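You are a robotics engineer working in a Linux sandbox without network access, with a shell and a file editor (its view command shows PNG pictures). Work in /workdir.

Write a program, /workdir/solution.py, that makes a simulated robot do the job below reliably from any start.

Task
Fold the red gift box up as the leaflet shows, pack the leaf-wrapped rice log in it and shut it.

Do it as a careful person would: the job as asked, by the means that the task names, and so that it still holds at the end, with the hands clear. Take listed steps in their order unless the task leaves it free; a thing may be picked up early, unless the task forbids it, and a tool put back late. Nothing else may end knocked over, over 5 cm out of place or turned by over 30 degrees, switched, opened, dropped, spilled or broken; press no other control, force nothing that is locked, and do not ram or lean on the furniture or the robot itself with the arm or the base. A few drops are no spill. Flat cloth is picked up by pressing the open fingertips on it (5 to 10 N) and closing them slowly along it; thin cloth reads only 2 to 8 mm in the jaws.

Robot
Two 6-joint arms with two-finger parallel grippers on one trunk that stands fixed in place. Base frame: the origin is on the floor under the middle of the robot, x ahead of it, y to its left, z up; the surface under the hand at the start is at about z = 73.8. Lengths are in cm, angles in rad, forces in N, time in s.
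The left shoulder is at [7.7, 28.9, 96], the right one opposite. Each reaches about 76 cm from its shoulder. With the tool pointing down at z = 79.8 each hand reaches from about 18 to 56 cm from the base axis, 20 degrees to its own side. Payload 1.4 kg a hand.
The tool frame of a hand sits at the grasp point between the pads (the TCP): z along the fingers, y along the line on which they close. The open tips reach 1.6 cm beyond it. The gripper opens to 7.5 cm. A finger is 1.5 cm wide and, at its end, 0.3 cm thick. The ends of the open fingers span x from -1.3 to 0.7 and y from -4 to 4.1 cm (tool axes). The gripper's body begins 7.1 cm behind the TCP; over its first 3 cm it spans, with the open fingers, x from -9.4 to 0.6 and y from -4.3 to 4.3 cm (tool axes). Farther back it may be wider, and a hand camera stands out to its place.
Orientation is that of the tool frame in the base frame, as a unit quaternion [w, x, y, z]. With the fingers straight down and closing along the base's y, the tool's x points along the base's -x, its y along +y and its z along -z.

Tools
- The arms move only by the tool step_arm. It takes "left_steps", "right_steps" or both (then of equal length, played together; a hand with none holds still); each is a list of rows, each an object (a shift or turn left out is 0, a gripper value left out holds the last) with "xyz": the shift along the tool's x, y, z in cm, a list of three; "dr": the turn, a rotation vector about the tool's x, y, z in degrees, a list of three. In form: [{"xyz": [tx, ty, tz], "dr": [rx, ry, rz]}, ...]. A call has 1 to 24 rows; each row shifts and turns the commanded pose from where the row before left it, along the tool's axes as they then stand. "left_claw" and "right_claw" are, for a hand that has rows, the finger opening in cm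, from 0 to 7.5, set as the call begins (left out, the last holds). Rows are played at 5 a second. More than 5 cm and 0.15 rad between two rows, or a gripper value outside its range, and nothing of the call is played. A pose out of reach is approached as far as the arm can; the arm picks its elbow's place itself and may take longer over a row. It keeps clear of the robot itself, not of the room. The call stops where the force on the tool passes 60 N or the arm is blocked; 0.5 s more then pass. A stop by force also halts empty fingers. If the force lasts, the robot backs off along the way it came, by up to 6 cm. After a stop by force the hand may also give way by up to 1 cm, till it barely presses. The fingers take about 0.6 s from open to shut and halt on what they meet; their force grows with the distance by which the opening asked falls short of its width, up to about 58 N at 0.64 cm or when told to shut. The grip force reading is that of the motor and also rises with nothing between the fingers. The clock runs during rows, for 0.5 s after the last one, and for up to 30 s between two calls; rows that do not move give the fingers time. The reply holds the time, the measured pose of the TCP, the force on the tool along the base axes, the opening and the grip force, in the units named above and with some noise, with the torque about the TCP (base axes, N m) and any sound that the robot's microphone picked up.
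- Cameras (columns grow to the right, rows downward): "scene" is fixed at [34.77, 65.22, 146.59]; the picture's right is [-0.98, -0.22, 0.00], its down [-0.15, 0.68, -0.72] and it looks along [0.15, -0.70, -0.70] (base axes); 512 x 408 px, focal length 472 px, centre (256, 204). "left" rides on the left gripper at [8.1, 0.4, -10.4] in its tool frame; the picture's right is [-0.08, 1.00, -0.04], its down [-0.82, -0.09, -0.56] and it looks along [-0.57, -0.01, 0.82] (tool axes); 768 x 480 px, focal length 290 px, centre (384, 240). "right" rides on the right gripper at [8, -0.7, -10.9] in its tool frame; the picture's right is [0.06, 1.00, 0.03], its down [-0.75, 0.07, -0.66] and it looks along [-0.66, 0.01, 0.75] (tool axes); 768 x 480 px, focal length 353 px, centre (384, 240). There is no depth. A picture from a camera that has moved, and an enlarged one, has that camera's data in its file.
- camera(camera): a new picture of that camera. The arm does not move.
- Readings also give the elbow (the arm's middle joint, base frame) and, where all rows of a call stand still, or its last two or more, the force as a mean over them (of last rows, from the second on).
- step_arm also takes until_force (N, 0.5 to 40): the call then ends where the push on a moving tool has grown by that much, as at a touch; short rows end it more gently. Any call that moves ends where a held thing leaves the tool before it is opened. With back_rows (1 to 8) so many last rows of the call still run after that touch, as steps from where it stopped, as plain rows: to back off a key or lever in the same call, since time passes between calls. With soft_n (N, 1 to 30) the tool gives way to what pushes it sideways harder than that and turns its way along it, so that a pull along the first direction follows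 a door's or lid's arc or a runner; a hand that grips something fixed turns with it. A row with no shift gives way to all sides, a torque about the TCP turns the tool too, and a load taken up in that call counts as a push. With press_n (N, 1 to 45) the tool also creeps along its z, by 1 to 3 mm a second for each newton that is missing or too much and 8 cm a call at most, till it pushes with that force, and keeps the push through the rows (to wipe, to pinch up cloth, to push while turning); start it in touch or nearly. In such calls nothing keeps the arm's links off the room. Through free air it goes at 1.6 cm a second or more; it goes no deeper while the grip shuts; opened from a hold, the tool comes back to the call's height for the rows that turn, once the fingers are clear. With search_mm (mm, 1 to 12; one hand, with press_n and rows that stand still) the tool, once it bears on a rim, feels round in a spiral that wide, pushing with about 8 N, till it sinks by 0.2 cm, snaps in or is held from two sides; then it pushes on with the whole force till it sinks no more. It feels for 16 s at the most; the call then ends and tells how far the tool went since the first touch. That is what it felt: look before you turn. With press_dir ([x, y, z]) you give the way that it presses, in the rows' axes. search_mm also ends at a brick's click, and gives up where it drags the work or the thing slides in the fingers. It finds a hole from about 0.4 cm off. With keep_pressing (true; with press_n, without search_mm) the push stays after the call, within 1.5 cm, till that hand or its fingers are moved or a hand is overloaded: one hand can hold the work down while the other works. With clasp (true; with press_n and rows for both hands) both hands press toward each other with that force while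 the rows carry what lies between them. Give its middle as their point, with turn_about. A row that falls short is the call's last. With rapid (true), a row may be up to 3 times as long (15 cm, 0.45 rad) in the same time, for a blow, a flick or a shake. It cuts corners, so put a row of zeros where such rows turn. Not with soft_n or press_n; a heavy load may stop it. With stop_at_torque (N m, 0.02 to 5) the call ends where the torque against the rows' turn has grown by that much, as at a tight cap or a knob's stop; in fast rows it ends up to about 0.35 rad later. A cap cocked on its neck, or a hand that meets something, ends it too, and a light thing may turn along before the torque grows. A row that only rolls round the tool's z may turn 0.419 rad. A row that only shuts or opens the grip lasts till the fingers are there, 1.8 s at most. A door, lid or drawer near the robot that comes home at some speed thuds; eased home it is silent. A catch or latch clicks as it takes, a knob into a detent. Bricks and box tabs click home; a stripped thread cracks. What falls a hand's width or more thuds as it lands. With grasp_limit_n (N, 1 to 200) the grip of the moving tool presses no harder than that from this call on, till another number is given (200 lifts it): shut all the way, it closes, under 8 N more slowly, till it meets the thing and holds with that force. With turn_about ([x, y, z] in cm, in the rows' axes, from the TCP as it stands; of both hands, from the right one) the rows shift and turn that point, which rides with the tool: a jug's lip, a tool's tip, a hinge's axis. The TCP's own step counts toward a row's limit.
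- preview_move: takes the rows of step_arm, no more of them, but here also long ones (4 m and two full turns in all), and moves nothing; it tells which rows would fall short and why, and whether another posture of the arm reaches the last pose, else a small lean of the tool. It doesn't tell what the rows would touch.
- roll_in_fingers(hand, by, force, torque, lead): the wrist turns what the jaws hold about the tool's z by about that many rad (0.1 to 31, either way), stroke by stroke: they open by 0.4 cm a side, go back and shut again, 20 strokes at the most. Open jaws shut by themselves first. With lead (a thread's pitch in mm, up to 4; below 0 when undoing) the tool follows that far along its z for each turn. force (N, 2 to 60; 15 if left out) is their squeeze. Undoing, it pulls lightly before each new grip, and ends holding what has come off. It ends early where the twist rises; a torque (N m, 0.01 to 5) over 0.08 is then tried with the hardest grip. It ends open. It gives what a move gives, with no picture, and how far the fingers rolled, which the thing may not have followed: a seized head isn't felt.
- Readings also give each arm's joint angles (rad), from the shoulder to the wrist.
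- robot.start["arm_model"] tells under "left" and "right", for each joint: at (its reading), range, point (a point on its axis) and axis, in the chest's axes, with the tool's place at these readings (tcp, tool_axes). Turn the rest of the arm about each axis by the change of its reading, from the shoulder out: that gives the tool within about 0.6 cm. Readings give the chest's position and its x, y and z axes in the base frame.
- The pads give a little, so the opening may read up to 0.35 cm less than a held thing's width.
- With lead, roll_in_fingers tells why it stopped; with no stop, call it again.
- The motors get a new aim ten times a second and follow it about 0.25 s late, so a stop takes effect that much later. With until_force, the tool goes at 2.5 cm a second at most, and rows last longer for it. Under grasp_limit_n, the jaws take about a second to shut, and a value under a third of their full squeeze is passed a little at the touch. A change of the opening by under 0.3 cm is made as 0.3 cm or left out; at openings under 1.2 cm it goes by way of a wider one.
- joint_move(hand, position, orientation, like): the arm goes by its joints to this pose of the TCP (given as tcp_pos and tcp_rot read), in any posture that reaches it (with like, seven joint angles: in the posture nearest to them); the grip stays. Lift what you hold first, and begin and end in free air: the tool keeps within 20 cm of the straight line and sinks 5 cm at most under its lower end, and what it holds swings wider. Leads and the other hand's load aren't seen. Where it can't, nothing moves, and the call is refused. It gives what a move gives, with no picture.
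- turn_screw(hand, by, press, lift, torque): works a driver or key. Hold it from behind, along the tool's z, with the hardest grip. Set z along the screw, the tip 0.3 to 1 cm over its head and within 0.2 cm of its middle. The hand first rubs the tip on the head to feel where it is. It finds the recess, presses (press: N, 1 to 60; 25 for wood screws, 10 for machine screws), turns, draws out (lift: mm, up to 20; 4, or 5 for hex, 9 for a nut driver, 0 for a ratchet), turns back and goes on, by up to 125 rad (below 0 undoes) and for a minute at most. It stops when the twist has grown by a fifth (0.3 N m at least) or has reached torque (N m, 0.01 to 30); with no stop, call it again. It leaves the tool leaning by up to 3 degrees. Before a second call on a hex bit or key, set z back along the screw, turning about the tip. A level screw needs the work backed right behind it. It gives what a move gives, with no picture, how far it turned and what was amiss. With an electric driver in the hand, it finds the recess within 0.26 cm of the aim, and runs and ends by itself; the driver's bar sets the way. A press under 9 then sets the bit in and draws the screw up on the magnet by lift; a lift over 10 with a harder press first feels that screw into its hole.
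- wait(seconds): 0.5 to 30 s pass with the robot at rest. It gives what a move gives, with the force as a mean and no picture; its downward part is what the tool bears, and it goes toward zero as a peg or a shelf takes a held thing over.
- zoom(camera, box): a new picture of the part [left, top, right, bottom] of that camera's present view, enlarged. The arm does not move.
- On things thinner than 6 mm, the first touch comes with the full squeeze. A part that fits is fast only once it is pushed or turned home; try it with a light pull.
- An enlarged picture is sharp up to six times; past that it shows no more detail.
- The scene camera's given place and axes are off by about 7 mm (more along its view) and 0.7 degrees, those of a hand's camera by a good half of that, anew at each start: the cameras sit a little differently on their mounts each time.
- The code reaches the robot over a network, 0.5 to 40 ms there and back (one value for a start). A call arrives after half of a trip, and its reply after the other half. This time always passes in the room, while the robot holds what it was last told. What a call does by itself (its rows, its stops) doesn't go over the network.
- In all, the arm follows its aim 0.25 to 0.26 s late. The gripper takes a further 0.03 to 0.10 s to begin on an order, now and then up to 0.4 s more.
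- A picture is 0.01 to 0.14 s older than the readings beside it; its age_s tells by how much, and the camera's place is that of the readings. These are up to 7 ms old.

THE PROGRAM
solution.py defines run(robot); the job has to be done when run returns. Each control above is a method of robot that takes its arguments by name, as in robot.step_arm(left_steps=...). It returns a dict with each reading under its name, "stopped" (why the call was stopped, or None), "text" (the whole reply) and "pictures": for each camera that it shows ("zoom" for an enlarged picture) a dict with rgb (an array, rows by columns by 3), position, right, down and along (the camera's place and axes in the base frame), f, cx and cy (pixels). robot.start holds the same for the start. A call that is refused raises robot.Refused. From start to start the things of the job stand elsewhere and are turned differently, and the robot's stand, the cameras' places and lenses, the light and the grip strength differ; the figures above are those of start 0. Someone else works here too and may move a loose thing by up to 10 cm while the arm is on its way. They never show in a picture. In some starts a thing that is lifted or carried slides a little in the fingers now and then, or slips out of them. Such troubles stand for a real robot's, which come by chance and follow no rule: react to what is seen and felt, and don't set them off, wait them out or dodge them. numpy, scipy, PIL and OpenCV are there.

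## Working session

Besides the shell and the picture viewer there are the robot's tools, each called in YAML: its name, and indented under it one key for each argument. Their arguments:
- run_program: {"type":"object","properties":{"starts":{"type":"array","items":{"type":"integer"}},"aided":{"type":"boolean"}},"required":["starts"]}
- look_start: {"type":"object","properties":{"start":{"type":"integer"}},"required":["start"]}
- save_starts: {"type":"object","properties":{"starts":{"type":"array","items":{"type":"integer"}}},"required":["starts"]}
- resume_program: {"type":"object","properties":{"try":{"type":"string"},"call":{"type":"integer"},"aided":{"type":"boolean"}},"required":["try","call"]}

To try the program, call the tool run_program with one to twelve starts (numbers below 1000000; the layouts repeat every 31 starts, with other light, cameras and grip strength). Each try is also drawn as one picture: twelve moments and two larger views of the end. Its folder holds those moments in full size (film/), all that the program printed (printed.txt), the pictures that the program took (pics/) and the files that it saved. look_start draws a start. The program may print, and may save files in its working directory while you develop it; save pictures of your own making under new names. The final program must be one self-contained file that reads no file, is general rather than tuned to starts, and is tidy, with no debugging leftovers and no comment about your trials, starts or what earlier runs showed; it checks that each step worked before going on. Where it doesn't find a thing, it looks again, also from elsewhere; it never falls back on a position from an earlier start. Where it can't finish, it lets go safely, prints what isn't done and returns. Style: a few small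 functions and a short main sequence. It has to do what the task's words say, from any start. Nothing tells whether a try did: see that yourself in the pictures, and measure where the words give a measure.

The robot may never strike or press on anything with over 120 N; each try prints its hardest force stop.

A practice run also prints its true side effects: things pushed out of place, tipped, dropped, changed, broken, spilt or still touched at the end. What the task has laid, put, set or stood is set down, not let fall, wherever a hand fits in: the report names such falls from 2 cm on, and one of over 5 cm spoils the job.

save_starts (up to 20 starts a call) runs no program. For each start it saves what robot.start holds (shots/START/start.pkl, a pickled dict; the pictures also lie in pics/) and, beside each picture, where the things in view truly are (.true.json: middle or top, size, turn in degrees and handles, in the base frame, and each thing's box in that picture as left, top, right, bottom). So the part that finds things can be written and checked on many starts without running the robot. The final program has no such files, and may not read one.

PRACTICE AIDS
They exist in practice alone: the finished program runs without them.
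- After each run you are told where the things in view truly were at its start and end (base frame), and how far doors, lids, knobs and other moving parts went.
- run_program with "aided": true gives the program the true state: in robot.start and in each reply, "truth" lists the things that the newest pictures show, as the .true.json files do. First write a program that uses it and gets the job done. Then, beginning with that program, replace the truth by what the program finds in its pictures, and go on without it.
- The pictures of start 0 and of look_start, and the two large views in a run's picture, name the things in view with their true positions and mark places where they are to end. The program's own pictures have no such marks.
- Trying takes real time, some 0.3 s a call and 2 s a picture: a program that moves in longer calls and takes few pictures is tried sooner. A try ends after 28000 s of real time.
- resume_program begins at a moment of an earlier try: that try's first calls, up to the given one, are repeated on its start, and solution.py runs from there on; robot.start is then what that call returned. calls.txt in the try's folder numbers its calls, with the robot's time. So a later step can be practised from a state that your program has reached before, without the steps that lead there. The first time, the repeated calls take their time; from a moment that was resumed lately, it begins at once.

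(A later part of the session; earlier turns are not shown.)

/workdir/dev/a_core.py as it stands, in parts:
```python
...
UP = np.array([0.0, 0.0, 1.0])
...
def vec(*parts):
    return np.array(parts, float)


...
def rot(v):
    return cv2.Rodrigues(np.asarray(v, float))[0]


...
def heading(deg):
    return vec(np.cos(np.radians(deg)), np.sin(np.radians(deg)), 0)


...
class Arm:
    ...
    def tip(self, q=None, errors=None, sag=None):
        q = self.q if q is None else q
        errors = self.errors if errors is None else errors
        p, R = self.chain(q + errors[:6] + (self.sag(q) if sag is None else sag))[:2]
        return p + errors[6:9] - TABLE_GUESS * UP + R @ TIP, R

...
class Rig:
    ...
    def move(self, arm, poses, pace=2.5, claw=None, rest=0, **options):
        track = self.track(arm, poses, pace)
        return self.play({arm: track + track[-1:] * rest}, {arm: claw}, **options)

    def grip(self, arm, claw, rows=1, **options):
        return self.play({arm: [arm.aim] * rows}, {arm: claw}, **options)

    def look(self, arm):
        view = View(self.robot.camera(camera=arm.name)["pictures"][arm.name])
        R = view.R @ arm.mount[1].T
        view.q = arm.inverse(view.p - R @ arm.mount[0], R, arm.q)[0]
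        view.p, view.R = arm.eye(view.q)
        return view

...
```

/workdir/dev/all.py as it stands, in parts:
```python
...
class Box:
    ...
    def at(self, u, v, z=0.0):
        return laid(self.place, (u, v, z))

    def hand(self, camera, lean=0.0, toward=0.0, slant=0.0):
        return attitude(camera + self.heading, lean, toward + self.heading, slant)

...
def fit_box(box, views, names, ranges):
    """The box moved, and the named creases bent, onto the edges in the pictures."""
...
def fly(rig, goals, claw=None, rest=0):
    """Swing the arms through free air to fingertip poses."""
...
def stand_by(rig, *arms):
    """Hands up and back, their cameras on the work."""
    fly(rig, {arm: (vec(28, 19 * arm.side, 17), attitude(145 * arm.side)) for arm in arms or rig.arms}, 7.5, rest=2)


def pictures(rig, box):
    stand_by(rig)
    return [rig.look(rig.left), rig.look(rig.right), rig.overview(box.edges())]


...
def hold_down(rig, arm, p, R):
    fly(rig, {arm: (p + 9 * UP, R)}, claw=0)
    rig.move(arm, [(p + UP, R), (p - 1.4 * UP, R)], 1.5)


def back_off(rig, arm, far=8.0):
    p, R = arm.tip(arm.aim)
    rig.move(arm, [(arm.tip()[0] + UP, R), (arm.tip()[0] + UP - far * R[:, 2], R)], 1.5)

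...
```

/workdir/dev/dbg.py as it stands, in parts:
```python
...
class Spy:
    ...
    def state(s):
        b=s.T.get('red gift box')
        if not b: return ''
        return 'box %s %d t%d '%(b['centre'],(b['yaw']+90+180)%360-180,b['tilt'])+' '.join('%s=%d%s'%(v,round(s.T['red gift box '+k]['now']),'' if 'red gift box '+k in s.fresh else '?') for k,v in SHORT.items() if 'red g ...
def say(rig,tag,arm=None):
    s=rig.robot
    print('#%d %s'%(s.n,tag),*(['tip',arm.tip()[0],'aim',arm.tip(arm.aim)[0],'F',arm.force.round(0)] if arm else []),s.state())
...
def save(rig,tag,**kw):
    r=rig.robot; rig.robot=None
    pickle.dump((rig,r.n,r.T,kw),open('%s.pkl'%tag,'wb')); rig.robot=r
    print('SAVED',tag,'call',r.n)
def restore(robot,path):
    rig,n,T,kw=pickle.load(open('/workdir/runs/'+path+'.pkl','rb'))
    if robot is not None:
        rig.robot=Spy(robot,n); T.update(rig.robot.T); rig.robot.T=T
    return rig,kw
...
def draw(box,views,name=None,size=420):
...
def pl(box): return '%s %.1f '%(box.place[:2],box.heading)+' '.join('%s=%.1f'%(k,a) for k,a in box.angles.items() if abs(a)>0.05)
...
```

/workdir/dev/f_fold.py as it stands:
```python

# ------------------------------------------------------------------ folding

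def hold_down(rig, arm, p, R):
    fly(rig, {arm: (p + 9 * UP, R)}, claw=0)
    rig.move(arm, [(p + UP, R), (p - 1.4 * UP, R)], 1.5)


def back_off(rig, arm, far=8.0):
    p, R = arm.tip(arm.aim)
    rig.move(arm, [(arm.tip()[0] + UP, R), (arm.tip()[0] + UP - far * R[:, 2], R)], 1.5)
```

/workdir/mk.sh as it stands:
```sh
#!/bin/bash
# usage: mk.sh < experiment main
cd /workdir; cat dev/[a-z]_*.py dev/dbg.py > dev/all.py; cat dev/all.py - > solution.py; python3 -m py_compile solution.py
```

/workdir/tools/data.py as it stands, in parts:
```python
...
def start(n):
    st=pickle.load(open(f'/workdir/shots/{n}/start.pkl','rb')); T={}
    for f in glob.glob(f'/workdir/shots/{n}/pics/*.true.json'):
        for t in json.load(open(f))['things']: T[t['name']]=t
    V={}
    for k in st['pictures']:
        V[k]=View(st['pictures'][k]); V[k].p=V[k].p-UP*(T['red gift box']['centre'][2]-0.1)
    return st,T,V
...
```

View /tmp/m.png

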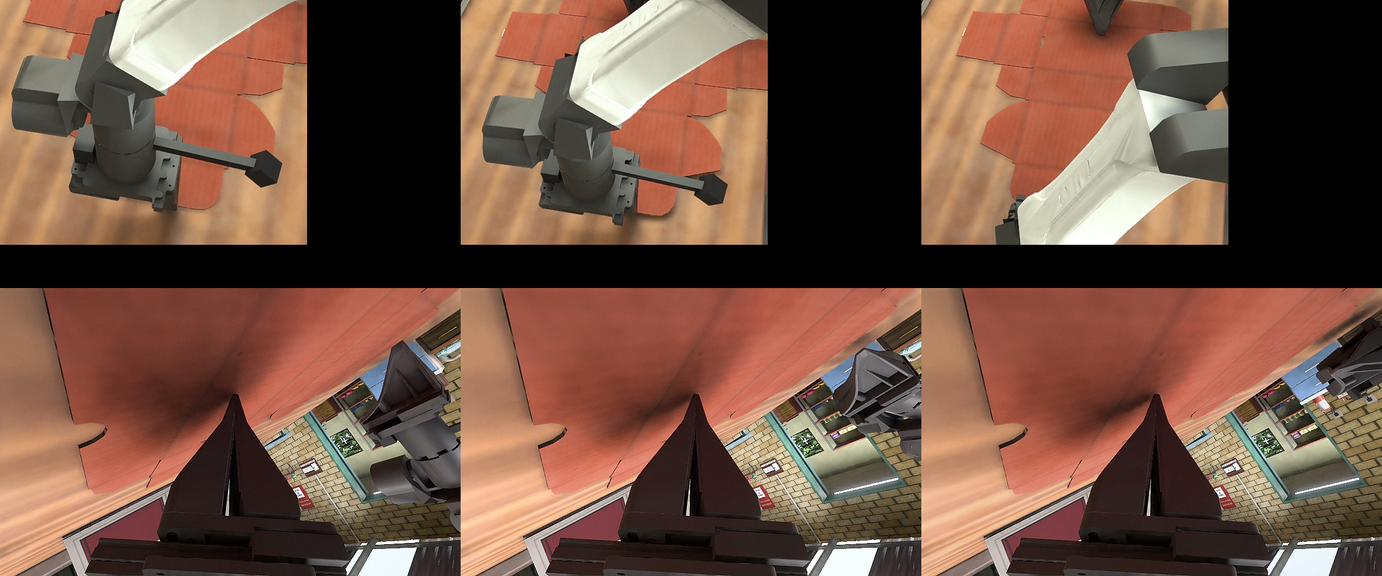

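```bash
cd /workdir && ./mk.sh <<'E'
@guarded
def run(robot):
    rig,kw=restore(robot,'019_start0/b'); box=kw['box']; L,Rt=rig.arms
    def upd():
        rig.look(Rt); rig.look(L); b=rig.robot.T['red gift box']; box.place[:2]=vec(*b['centre'][:2])+[0.22,-0.97]; box.place[2]=np.radians(b['yaw']+90.3)
    def hgt():
        rig.look(L); T=rig.robot.T; t=T['red gift box tuck flap']; return '%.1f%s'%(t['handles'][0][2]-73.9,'' if t['name'] in rig.robot.fresh else '?')
    def loc(): return ((L.tip()[0]-box.at(0,0))@rot(UP*box.place[2])).round(1)
    def P(u,z,lean,slant,w=0,v=3):
        R=box.hand(90,lean,180,slant); return box.at(u,v,z)-R[:,1]*w/2*np.sign(R[:,1]@heading(box.heading)),R
    for w,s0,s1,lean0,lean1,deep in [(0,0,0,5,55,1.0),(0,-15,25,5,50,1.0),(3,-15,25,4,45,1.0),(3,0,0,4,50,1.0),(3,-15,25,4,45,0.6),(0,-15,25,0,50,0.6),(3,0,35,4,45,1.0),(3,-25,25,4,45,1.4)]:
        upd(); hold_down(rig,Rt,box.at(-3.5,0),box.hand(110,45,-20)); upd()
        fly(rig,{L:P(26.7,4,lean0,s0,w)},w); dz=0.5*abs(np.sin(np.radians(s0)))
        rig.move(L,[P(26.7,-0.5+dz,lean0,s0,w)],1.0); out=[loc()]
        e=25.98-deep
        rig.move(L,[P(e,-0.4+dz,lean0,s0,w),P(e,1.2,lean0,s0,w)],0.4); out+=[loc(),hgt()]
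        rig.move(L,[P(e,1.7,lean0,s1,w)],0.4); out+=[loc(),hgt()]
        rig.move(L,[P(e,1.9,lean1,s1,w)],0.4); out+=[loc(),hgt()]
        rig.move(L,[P(e-1.2,2.2,lean1+5,s1,w)],0.4); out+=[loc(),hgt()]
        print((w,s0,s1,lean0,lean1,deep),*out,rig.robot.state())
        rig.move(L,[P(27.5,2,lean1,s1,w),P(27.5,5,10,0,w)],1.5); back_off(rig,Rt,3)
E
```

```text
(no output)
```

resume_program:
  try: "019_start0"
  call: 111
  aided: true

```text
start 0: the program ran to its end; ended at 271 s after 144 calls; force stops 0; side effects: none; picture: runs/021_start0/film.png
truly, at the start (base frame, cm): red gift box middle [42.1, 5.6, 73.9], turned -86.0 degrees; leaf-wrapped rice log middle [56.2, -11.8, 76.0], turned -72.0 degrees; red gift box inside top [42.5, 5.6, 74.0], turned -86.0 degrees; red gift box left front ear middle [33.7, 16.1, 73.9], turned to -0.0 degrees (shut 90.0, open 0.0); red gift box front wall middle [34.2, 5.1, 73.9], turned to -0.0 degrees (shut 90.0, open 0.0); red gift box right inner wall middle [43.2, -12.4, 73.9], turned to -0.0 degrees (shut 90.0, open 0.0); red gift box right wall top middle [43.1, -9.4, 73.9], turned to -0.0 degrees (shut 90.0, open 0.0); red gift box left outer wall middle [41.4, 17.5, 73.9], turned to -0.0 degrees (shut 90.0, open 0.0); red gift box right front ear middle [35.1, -5.9, 73.9], turned to -0.0 degrees (shut 90.0, open 0.0); red gift box left wall top middle [41.2, 20.6, 73.9], turned to -0.0 degrees (shut 90.0, open 0.0); red gift box right outer wall middle [42.9, -6.3, 73.9], turned to -0.0 degrees (shut 90.0, open 0.0); red gift box left inner wall middle [41.0, 23.6, 73.9], turned to -0.0 degrees (shut 90.0, open 0.0); red gift box left back ear middle [49.2, 17.1, 73.9], turned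 to -0.0 degrees (shut 90.0, open 0.0); red gift box back wall middle [50.1, 6.1, 73.9], turned to -0.0 degrees (shut 90.0, open 0.0); red gift box right back ear middle [50.6, -5.0, 73.9], turned to -0.0 degrees (shut 90.0, open 0.0); filter chamber middle [44.2, -40.7, 76.5], turned -90.0 degrees
truly, at the end (base frame, cm): red gift box middle [46.3, 3.8, 73.9], turned 4.0 degrees; leaf-wrapped rice log middle [61.8, -18.7, 76.0], turned -51.0 degrees; red gift box inside top [46.3, 4.2, 74.0], turned 4.0 degrees; red gift box front wall middle [46.9, -4.1, 73.9], turned to 0.0 degrees (shut 90.0, open 0.0); red gift box tuck flap middle [44.7, 27.1, 73.9], turned to 0.3 degrees (shut 90.0, open 0.0); red gift box right front ear middle [57.9, -3.2, 73.9], turned to 0.0 degrees (shut 90.0, open 0.0); red gift box left outer wall middle [34.4, 3.0, 73.9], turned to 0.0 degrees (shut 90.0, open 0.0); red gift box lid middle [45.3, 19.6, 73.9], turned to 0.0 degrees (shut 90.0, open 0.0); red gift box back wall middle [45.8, 11.7, 73.9], turned to -0.0 degrees (shut 90.0, open 0.0); red gift box right outer wall middle [58.3, 4.6, 73.9], turned to 0.0 degrees (shut 90.0, open 0.0); red gift box left lid wing middle [34.9, 19.0, 73.9], turned to 0.1 degrees (shut 90.0, open 0.0); red gift box left wall top middle [31.3, 2.8, 73.9], turned to -0.0 degrees (shut 90.0, open 0.0); red gift box right wall top middle [61.3, 4.8, 73.9], turned to 0.4 degrees (shut 90.0, open 0.0); red gift box left back ear middle [34.8, 10.8, 73.9], turned to 0.0 degrees (shut 90.0, open 0.0); red gift box right back ear middle [56.8, 12.3, 73.9], turned to 0.1 degrees (shut 90.0, open 0.0); red gift box right lid wing middle [55.6, 20.4, 73.9], turned to 0.1 degrees (shut 90.0, open 0.0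)
truly, parts that move: red gift box left front ear turns from 90 (shut) to 0 (open) degrees: -0 at the start, -0 to -0 on the way, 0 at the end; red gift box front wall turns from 90 (shut) to 0 (open) degrees: -0 at the start, -0 to -0 on the way, 0 at the end; red gift box right inner wall turns from 90 (shut) to 0 (open) degrees: -0 at the start, -0 to 0.1 on the way, 0.1 at the end; red gift box right wall top turns from 90 (shut) to 0 (open) degrees: -0 at the start, -0 to 0.4 on the way, 0.4 at the end; red gift box left outer wall turns from 90 (shut) to 0 (open) degrees: -0 at the start, -0 to -0 on the way, 0 at the end; red gift box right front ear turns from 90 (shut) to 0 (open) degrees: -0 at the start, -0 to -0 on the way, 0 at the end; red gift box left wall top turns from 90 (shut) to 0 (open) degrees: -0 at the start, -0 to -0 on the way, -0 at the end; red gift box right outer wall turns from 90 (shut) to 0 (open) degrees: -0 at the start, -0 to -0 on the way, 0 at the end
(0, 0, 0, 5, 55, 1.0) [26.8  2.8 -0.2] [25.6  3.2  0.8] 0.0 [25.5  3.1  1.4] 0.0 [25.1  2.8  1.8] 0.0 [24.   2.8  2.1] 0.0 box [45.2, 4.8, 73.9] 91 t0 
(0, -15, 25, 5, 50, 1.0) [26.6  2.8  0. ] [25.5  3.2  0.7] 0.0 [25.1  3.   1.5] 0.0 [25.   3.   1.9] 0.0 [24.   2.8  2.3] 0.0 box [45.3, 4.8, 73.9] 92 t0 
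(3, -15, 25, 4, 45, 1.0) [25.2  2.7  0.2] [24.2  2.9  0.9] 0.5 [24.2  3.   1.5] 1.1 [24.7  2.9  2.6] 1.5 [23.2  2.9  3.2] 0.0 box [45.7, 4.2, 73.9] 92 t0 
(3, 0, 0, 4, 50, 1.0) [25.1  2.8 -0. ] [24.2  3.2  1. ] 0.0 [24.   3.2  1.4] 0.0 [24.1  3.   3.1] 0.0 [22.9  2.9  3.6] 0.0 box [45.8, 4.3, 73.9] 92 t0 
(3, -15, 25, 4, 45, 0.6) [25.1  2.8  0.2] [24.2  3.1  1. ] 0.0 [23.9  2.9  1.6] 0.0 [24.3  2.9  3. ] 0.0 [23.3  2.9  3.4] 0.0 box [45.8, 4.2, 73.9] 93 t0 
(0, -15, 25, 0, 50, 0.6) [26.8  2.7  0.1] [25.8  3.1  0.8] 0.0 [25.5  2.9  1.5] 0.0 [25.4  3.   2. ] 0.0 [24.3  2.9  2.2] 0.0 box [45.9, 4.3, 73.9] 93 t0 
(3, 0, 35, 4, 45, 1.0) [25.3  2.7 -0. ] [24.3  2.9  0.9] 0.7 [23.5  2.8  1.6] 0.0 [23.9  2.9  3. ] 0.0 [23.   2.7  3.4] 0.0 box [46.0, 4.4, 73.9] 94 t0 
(3, -25, 25, 4, 45, 1.4) [25.1  2.9  0.3] [23.8  3.   0.7] 0.2 [23.1  3.   1.7] 0.0 [23.4  3.1  3. ] 0.0 [22.4  3.   3.3] 0.0 box [46.3, 3.8, 73.9] 94 t0
```

```bash
cd /workdir
./mk.sh <<'E'
@guarded
def run(robot):
    rig,kw=restore(robot,'019_start0/b'); box=kw['box']; L,Rt=rig.arms
    def upd():
        rig.look(Rt); rig.look(L); b=rig.robot.T['red gift box']; box.place[:2]=vec(*b['centre'][:2])+[0.22,-0.97]; box.place[2]=np.radians(b['yaw']+90.3)
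    def hgt():
        rig.look(L); T=rig.robot.T; t=T['red gift box tuck flap']; return '<%.0f%s>'%(t['now'],'' if t['name'] in rig.robot.fresh else '?')
    def loc():
        upd(); p,R=L.tip(); y=R[:,1]*np.sign(R[:,1]@heading(box.heading))*L.opening/2
        return np.array([((p+s*y-box.at(0,0))@rot(UP*box.place[2]))[[0,2]] for s in(-1,1)]).ravel().round(2)
    def P(u,z,lean,w,v=3):
        R=box.hand(90,lean,0); return box.at(u,v,z)+R[:,1]*w/2*np.sign(R[:,1]@heading(box.heading)),R
    for tilt,press,lim,top in [(-1,1.5,4,10),(-2.5,1.5,4,10),(-4,1.5,4,10),(0.5,1.5,4,10),(-1.5,2.5,6,10),(-1.5,1.5,2,10),(-1.5,1.5,4,45)]:
        upd(); fly(rig,{L:P(19.9,4,tilt,7)},7)
        rig.move(L,[P(19.9,0.5,tilt,7),P(19.9,-press,tilt,7)],1.0); out=[loc(),L.force.round()]
        rig.grip(L,4,grasp_limit_n=lim); out+=[loc(),rig.reply['left_grip_force']]; w=L.opening
        for a in ([top] if top<20 else (15,30,45)):
            rig.move(L,[P(20.3,-press,a,w)],0.4); out+=[loc(),hgt()]
        print((tilt,press,lim),*out)
        rig.grip(L,7.5,grasp_limit_n=200); back_off(rig,L,3)
    print(hgt())
E
```

```text
(no output)
```

resume_program:
  try: "019_start0"
  call: 111
  aided: true

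```text
start 0: the program ran to its end; ended at 222 s after 114 calls; force stops 0; side effects: none; picture: runs/022_start0/film.png
truly, at the start (base frame, cm): red gift box middle [42.1, 5.6, 73.9], turned -86.0 degrees; leaf-wrapped rice log middle [56.2, -11.8, 76.0], turned -72.0 degrees; red gift box inside top [42.5, 5.6, 74.0], turned -86.0 degrees; red gift box left front ear middle [33.7, 16.1, 73.9], turned to -0.0 degrees (shut 90.0, open 0.0); red gift box front wall middle [34.2, 5.1, 73.9], turned to -0.0 degrees (shut 90.0, open 0.0); red gift box right inner wall middle [43.2, -12.4, 73.9], turned to -0.0 degrees (shut 90.0, open 0.0); red gift box right wall top middle [43.1, -9.4, 73.9], turned to -0.0 degrees (shut 90.0, open 0.0); red gift box left outer wall middle [41.4, 17.5, 73.9], turned to -0.0 degrees (shut 90.0, open 0.0); red gift box right front ear middle [35.1, -5.9, 73.9], turned to -0.0 degrees (shut 90.0, open 0.0); red gift box left wall top middle [41.2, 20.6, 73.9], turned to -0.0 degrees (shut 90.0, open 0.0); red gift box right outer wall middle [42.9, -6.3, 73.9], turned to -0.0 degrees (shut 90.0, open 0.0); red gift box left inner wall middle [41.0, 23.6, 73.9], turned to -0.0 degrees (shut 90.0, open 0.0); red gift box left back ear middle [49.2, 17.1, 73.9], turned to -0.0 degrees (shut 90.0, open 0.0); red gift box back wall middle [50.1, 6.1, 73.9], turned to -0.0 degrees (shut 90.0, open 0.0); red gift box right back ear middle [50.6, -5.0, 73.9], turned to -0.0 degrees (shut 90.0, open 0.0); filter chamber middle [44.2, -40.7, 76.5], turned -90.0 degrees
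truly, at the end (base frame, cm): red gift box middle [43.9, 6.7, 73.9], turned -3.0 degrees; leaf-wrapped rice log middle [61.8, -18.7, 76.0], turned -51.0 degrees; red gift box inside top [43.9, 7.1, 74.0], turned -3.0 degrees; red gift box tuck flap middle [45.0, 29.9, 74.2], turned to 6.7 degrees (shut 90.0, open 0.0); red gift box lid middle [44.7, 22.4, 73.9], turned to 0.0 degrees (shut 90.0, open 0.0); red gift box left lid wing middle [34.3, 23.0, 73.9], turned to 0.1 degrees (shut 90.0, open 0.0); red gift box back wall middle [44.3, 14.6, 73.9], turned to -0.0 degrees (shut 90.0, open 0.0); red gift box right lid wing middle [55.0, 22.1, 73.9], turned to 0.1 degrees (shut 90.0, open 0.0); red gift box left back ear middle [33.2, 14.9, 73.9], turned to 0.0 degrees (shut 90.0, open 0.0); red gift box right back ear middle [55.3, 13.9, 73.9], turned to 0.1 degrees (shut 90.0, open 0.0); red gift box left outer wall middle [32.0, 7.2, 73.9], turned to 0.0 degrees (shut 90.0, open 0.0); red gift box left wall top middle [28.9, 7.4, 73.9], turned to -0.0 degrees (shut 90.0, open 0.0); red gift box right outer wall middle [55.9, 6.1, 73.9], turned to -0.0 degrees (shut 90.0, open 0.0); red gift box left front ear middle [32.5, -0.6, 73.9], turned to 0.0 degrees (shut 90.0, open 0.0); red gift box left inner wall middle [25.9, 7.5, 73.9], turned to -0.0 degrees (shut 90.0, open 0.0); red gift box right wall top middle [58.9, 6.0, 73.9], turned to 0.4 degrees (shut 90.0, open 0.0)
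truly, parts that move: red gift box left front ear turns from 90 (shut) to 0 (open) degrees: -0 at the start, -0 to -0 on the way, 0 at the end; red gift box front wall turns from 90 (shut) to 0 (open) degrees: -0 at the start, -0 to -0 on the way, 0 at the end; red gift box right inner wall turns from 90 (shut) to 0 (open) degrees: -0 at the start, -0 to -0 on the way, -0 at the end; red gift box right wall top turns from 90 (shut) to 0 (open) degrees: -0 at the start, -0 to 0.4 on the way, 0.4 at the end; red gift box left outer wall turns from 90 (shut) to 0 (open) degrees: -0 at the start, -0 to -0 on the way, 0 at the end; red gift box right front ear turns from 90 (shut) to 0 (open) degrees: -0 at the start, -0 to -0 on the way, -0 at the end; red gift box left wall top turns from 90 (shut) to 0 (open) degrees: -0 at the start, -0 to -0 on the way, -0 at the end; red gift box right outer wall turns from 90 (shut) to 0 (open) degrees: -0 at the start, -0 to -0 on the way, -0 at the end
(-1, 1.5, 4) [19.87 -0.05 26.86 -0.16] [-4.  0. 10.] [19.89 -0.04 26.08 -0.21] 6.7 [19.78  0.02 25.89  0.88] <12>
(-2.5, 1.5, 4) [19.94  0.   26.9  -0.28] [-3.  0. 10.] [20.43 -0.06 26.01 -0.25] 3.2 [20.69  0.05 25.83  0.9 ] <12>
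(-4, 1.5, 4) [19.91  0.17 26.88 -0.27] [-3. -0.  9.] [21.74 -0.03 25.79 -0.22] 4.8 [21.68  0.24 25.64  1.06] <14>
(0.5, 1.5, 4) [19.96 -0.03 26.95  0.01] [-6.  1.  7.] [20.14 -0.03 26.06 -0.05] 5.7 [20.17  0.03 24.72  0.69] <0>
(-1.5, 2.5, 6) [19.96 -0.13 26.95 -0.31] [-2. -1. 13.] [19.99 -0.12 26.16 -0.29] 3.5 [20.14 -0.07 24.59  0.55] <0>
(-1.5, 1.5, 2) [19.86 -0.05 26.83 -0.23] [-2.  0.  8.] [19.97 -0.04 26.68 -0.23] 1.7 [20.06  0.06 25.18  0.81] <0>
(-1.5, 1.5, 4) [19.91 -0.07 26.88 -0.24] [-2.  0.  8.] [20.31 -0.05 26.02 -0.22] 6.2 [20.24  0.06 25.71  1.47] <18> [20.52  0.22 23.92  2.2 ] <7> [20.5   0.33 23.28  3.13] <7>
<7>
```

```bash
cd /workdir
cat >> dev/f_fold.py <<'E'


def by_finger(point, R, opening, way):
    """The hand's pose that puts at `point` the fingertip which lies toward `way`."""
    return point - R[:, 1] * np.sign(R[:, 1] @ way) * opening / 2, R


def pry(rig, arm, box, edge, outward, camera, slant, tilt, top=50):
    """Bend a flat flap up: one fingertip presses behind its crease, the other squeezes its edge, and the hand tips over."""
    out = heading(box.heading + outward)
    p, R = by_finger(box.at(*edge) + 0.6 * out, box.hand(camera, -tilt, outward, slant), 7.5, out)
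    fly(rig, {arm: (p + 6 * UP, R)}, 7.5)
    rig.move(arm, [(p + 0.6 * UP, R), (p - 1.4 * UP, R)], 1.0)
    rig.grip(arm, 4, grasp_limit_n=4)
    pivot = (arm.tip()[0] - out * arm.opening / 2) * [1, 1, 0] - 1.3 * UP
    print('   pry',arm.opening,((pivot-box.at(*edge))@out).round(2),arm.tip()[0][2].round(2),np.degrees(arm.tip()[1][2,1]).round(1),arm.force.round(),end=' ')
    rig.move(arm, [by_finger(pivot, box.hand(camera, lean, outward, slant), arm.opening, -out) for lean in np.arange(5, top + 1, 7)])
    print(arm.opening)
    rig.grip(arm, 7.5, grasp_limit_n=200)
    rig.move(arm, [(arm.tip()[0] + 7 * UP, R)])
E
cat > /tmp/main.py <<'E'
@guarded
def run(robot):
    rig,kw=restore(robot,'019_start%d/b'%(0 if robot.start['time']<140 else 9)); box=kw['box']; L,Rt=rig.arms
    for i,tilt in enumerate((2,1.2,3)):
        if box.angles['front']<15: pry(rig,Rt,box,(-10.78,3.5),180,90,0,tilt); stand_by(rig,Rt)
        if box.angles['tuck']<15: pry(rig,L,box,(25.98,2),0,90,0,tilt)
        V=pictures(rig,box)
        for n in ('front','tuck'): box.angles[n]=rig.robot.T['red gift box '+{'front':'front wall','tuck':'tuck flap'}[n]]['now']
        box=fit_box(box,V,['front','tuck'],(20,12,6,3)); say(rig,pl(box)); draw(box,V,'f%d'%i)
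        if min(box.angles['front'],box.angles['tuck'])>15: break
    save(rig,'p',box=box,V=V,centre=kw['centre'])
E
./mk.sh < /tmp/main.py
```

```text
(no output)
```

resume_program:
  try: "019_start0"
  call: 111
  aided: true

```text
start 0: the program ran to its end; ended at 143 s after 3 calls; force stops 0; side effects: gift box is still touched; gift box front is still touched; picture: runs/023_start0/film.png
truly, at the start (base frame, cm): red gift box middle [42.1, 5.6, 73.9], turned -86.0 degrees; leaf-wrapped rice log middle [56.2, -11.8, 76.0], turned -72.0 degrees; red gift box inside top [42.5, 5.6, 74.0], turned -86.0 degrees; red gift box left front ear middle [33.7, 16.1, 73.9], turned to -0.0 degrees (shut 90.0, open 0.0); red gift box front wall middle [34.2, 5.1, 73.9], turned to -0.0 degrees (shut 90.0, open 0.0); red gift box right inner wall middle [43.2, -12.4, 73.9], turned to -0.0 degrees (shut 90.0, open 0.0); red gift box right wall top middle [43.1, -9.4, 73.9], turned to -0.0 degrees (shut 90.0, open 0.0); red gift box left outer wall middle [41.4, 17.5, 73.9], turned to -0.0 degrees (shut 90.0, open 0.0); red gift box right front ear middle [35.1, -5.9, 73.9], turned to -0.0 degrees (shut 90.0, open 0.0); red gift box left wall top middle [41.2, 20.6, 73.9], turned to -0.0 degrees (shut 90.0, open 0.0); red gift box right outer wall middle [42.9, -6.3, 73.9], turned to -0.0 degrees (shut 90.0, open 0.0); red gift box left inner wall middle [41.0, 23.6, 73.9], turned to -0.0 degrees (shut 90.0, open 0.0); red gift box left back ear middle [49.2, 17.1, 73.9], turned to -0.0 degrees (shut 90.0, open 0.0); red gift box back wall middle [50.1, 6.1, 73.9], turned to -0.0 degrees (shut 90.0, open 0.0); red gift box right back ear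 middle [50.6, -5.0, 73.9], turned to -0.0 degrees (shut 90.0, open 0.0); filter chamber middle [44.2, -40.7, 76.5], turned -90.0 degrees
truly, at the end (base frame, cm): red gift box middle [45.0, 4.5, 73.9], turned 1.0 degrees; leaf-wrapped rice log middle [61.8, -18.7, 76.0], turned -51.0 degrees; red gift box inside top [45.0, 4.9, 74.0], turned 1.0 degrees; red gift box front wall middle [45.2, -3.4, 73.9], turned to 0.0 degrees (shut 90.0, open 0.0); red gift box left front ear middle [34.2, -3.5, 73.9], turned to 0.0 degrees (shut 90.0, open 0.0); red gift box left outer wall middle [33.1, 4.2, 73.9], turned to 0.0 degrees (shut 90.0, open 0.0); red gift box left wall top middle [30.0, 4.2, 73.9], turned to -0.0 degrees (shut 90.0, open 0.0); red gift box right front ear middle [56.3, -3.1, 73.9], turned to 0.0 degrees (shut 90.0, open 0.0); red gift box back wall middle [44.9, 12.4, 73.9], turned to 0.0 degrees (shut 90.0, open 0.0); red gift box left inner wall middle [27.0, 4.1, 73.9], turned to -0.0 degrees (shut 90.0, open 0.0); red gift box right outer wall middle [57.0, 4.7, 73.9], turned to 0.0 degrees (shut 90.0, open 0.0); red gift box left back ear middle [33.8, 12.0, 73.9], turned to 0.0 degrees (shut 90.0, open 0.0); red gift box left lid wing middle [34.3, 20.2, 73.9], turned to 0.1 degrees (shut 90.0, open 0.0); red gift box right wall top middle [60.1, 4.8, 73.9], turned to 0.4 degrees (shut 90.0, open 0.0); red gift box right back ear middle [55.9, 12.5, 73.9], turned to 0.1 degrees (shut 90.0, open 0.0); red gift box right inner wall middle [63.1, 4.9, 73.9], turned to 0.1 degrees (shut 90.0, open 0.0)
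truly, parts that move: red gift box left front ear turns from 90 (shut) to 0 (open) degrees: -0 at the start, -0 to -0 on the way, 0 at the end; red gift box front wall turns from 90 (shut) to 0 (open) degrees: -0 at the start, -0 to -0 on the way, 0 at the end; red gift box right inner wall turns from 90 (shut) to 0 (open) degrees: -0 at the start, -0 to 0.1 on the way, 0.1 at the end; red gift box right wall top turns from 90 (shut) to 0 (open) degrees: -0 at the start, -0 to 0.4 on the way, 0.4 at the end; red gift box left outer wall turns from 90 (shut) to 0 (open) degrees: -0 at the start, -0 to -0 on the way, 0 at the end; red gift box right front ear turns from 90 (shut) to 0 (open) degrees: -0 at the start, -0 to -0 on the way, 0 at the end; red gift box left wall top turns from 90 (shut) to 0 (open) degrees: -0 at the start, -0 to -0 on the way, -0 at the end; red gift box right outer wall turns from 90 (shut) to 0 (open) degrees: -0 at the start, -0 to -0 on the way, 0 at the end
   pry 5.87 -6.03 0.13 2.0 [-0. -1.  5.] TROUBLE the right hand cannot reach [42.3 -3.8 -0. ] [('run', 936), ('pry', 867), ('move', 220), ('track', 202)]
```

resume_program:
  try: "019_start9"
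  call: 117
  aided: true

```text
start 9: the program ran to its end; ended at 153 s after 3 calls; force stops 0; side effects: gift box is still touched; gift box front is still touched; picture: runs/024_start9/film.png
truly, at the start (base frame, cm): red gift box middle [34.0, 15.9, 75.0], turned -149.0 degrees; leaf-wrapped rice log middle [39.8, -15.7, 77.1], turned 148.0 degrees; red gift box inside top [34.2, 15.6, 75.1], turned -149.0 degrees; filter chamber middle [34.9, -42.4, 77.5], turned -50.0 degrees; red gift box front wall middle [29.9, 22.7, 75.0], turned to -0.0 degrees (shut 90.0, open 0.0); red gift box left front ear middle [39.4, 28.3, 75.0], turned to -0.0 degrees (shut 90.0, open 0.0); red gift box left outer wall middle [44.2, 22.1, 75.0], turned to -0.0 degrees (shut 90.0, open 0.0); red gift box back wall middle [38.1, 9.1, 75.0], turned to -0.1 degrees (shut 90.0, open 0.0); glass with sweet milk middle [29.9, -57.3, 78.9], turned -107.0 degrees; red gift box left wall top middle [46.8, 23.7, 75.0], turned to -0.0 degrees (shut 90.0, open 0.0); red gift box right front ear middle [20.5, 16.8, 75.0], turned to -0.0 degrees (shut 90.0, open 0.0); red gift box right outer wall middle [23.8, 9.7, 75.0], turned to -0.0 degrees (shut 90.0, open 0.0); red gift box left back ear middle [47.5, 15.0, 75.1], turned to -0.0 degrees (shut 90.0, open 0.0); red gift box left inner wall middle [49.4, 25.3, 75.0], turned to -0.0 degrees (shut 90.0, open 0.0); red gift box right back ear middle [28.6, 3.5, 75.0], turned to -0.0 degrees (shut 90.0, open 0.0); red gift box right wall top middle [21.1, 8.1, 75.0], turned to -0.0 degrees (shut 90.0, open 0.0)
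truly, at the end (base frame, cm): red gift box middle [40.3, 2.8, 75.0], turned 3.0 degrees; leaf-wrapped rice log middle [59.5, -19.3, 77.1], turned 131.0 degrees; red gift box inside top [40.3, 3.2, 75.1], turned 3.0 degrees; red gift box front wall middle [40.7, -5.1, 75.0], turned to 0.0 degrees (shut 90.0, open 0.0); red gift box left front ear middle [29.7, -5.6, 75.0], turned to 0.0 degrees (shut 90.0, open 0.0); red gift box left outer wall middle [28.4, 2.1, 75.0], turned to 0.0 degrees (shut 90.0, open 0.0); red gift box left wall top middle [25.3, 2.0, 75.0], turned to 0.1 degrees (shut 90.0, open 0.0); red gift box right front ear middle [51.8, -4.4, 75.0], turned to 0.0 degrees (shut 90.0, open 0.0); red gift box back wall middle [39.9, 10.7, 75.0], turned to -0.0 degrees (shut 90.0, open 0.0); red gift box left inner wall middle [22.3, 1.8, 75.0], turned to 0.0 degrees (shut 90.0, open 0.0); red gift box left back ear middle [28.8, 10.0, 75.0], turned to 0.1 degrees (shut 90.0, open 0.0); red gift box right outer wall middle [52.2, 3.5, 75.0], turned to 0.0 degrees (shut 90.0, open 0.0); red gift box left lid wing middle [29.1, 18.1, 75.0], turned to 0.1 degrees (shut 90.0, open 0.0); red gift box right wall top middle [55.3, 3.6, 75.0], turned to 0.4 degrees (shut 90.0, open 0.0); red gift box right back ear middle [50.9, 11.2, 75.0], turned to 0.1 degrees (shut 90.0, open 0.0); red gift box lid middle [39.4, 18.6, 75.0], turned to 0.0 degrees (shut 90.0, open 0.0)
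truly, parts that move: red gift box front wall turns from 90 (shut) to 0 (open) degrees: -0 at the start, -0 to -0 on the way, 0 at the end; red gift box left front ear turns from 90 (shut) to 0 (open) degrees: -0 at the start, -0 to -0 on the way, 0 at the end; red gift box left outer wall turns from 90 (shut) to 0 (open) degrees: -0 at the start, -0 to -0 on the way, 0 at the end; red gift box back wall turns from 90 (shut) to 0 (open) degrees: -0.1 at the start, -0.1 to 0 on the way, -0 at the end; red gift box left wall top turns from 90 (shut) to 0 (open) degrees: -0 at the start, -0 to 0.1 on the way, 0.1 at the end; red gift box right front ear turns from 90 (shut) to 0 (open) degrees: -0 at the start, -0 to -0 on the way, 0 at the end; red gift box right outer wall turns from 90 (shut) to 0 (open) degrees: -0 at the start, -0 to -0 on the way, 0 at the end; red gift box left back ear turns from 90 (shut) to 0 (open) degrees: -0 at the start, -0 to 0.1 on the way, 0.1 at the end
   pry 6.81 -6.65 0.05 1.8 [-2. -2.  6.] TROUBLE the right hand cannot reach [36.2 -4.2  0.6] [('run', 936), ('pry', 867), ('move', 220), ('track', 202)]
```

```bash
cd /workdir && ls && wc -l dev/*.py && cat mk.sh
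```

```text
__pycache__
dev
mk.sh
pics
runs
shots
solution.py
start0
tools
  243 dev/a_core.py
  931 dev/all.py
  211 dev/b_flat.py
  160 dev/c_box.py
   70 dev/d_things.py
   61 dev/dbg.py
  155 dev/e_moves.py
   31 dev/f_fold.py
 1862 total
#!/bin/bash
# usage: mk.sh < experiment main
cd /workdir; cat dev/[a-z]_*.py dev/dbg.py > dev/all.py; cat dev/all.py - > solution.py; python3 -m py_compile solution.py
```

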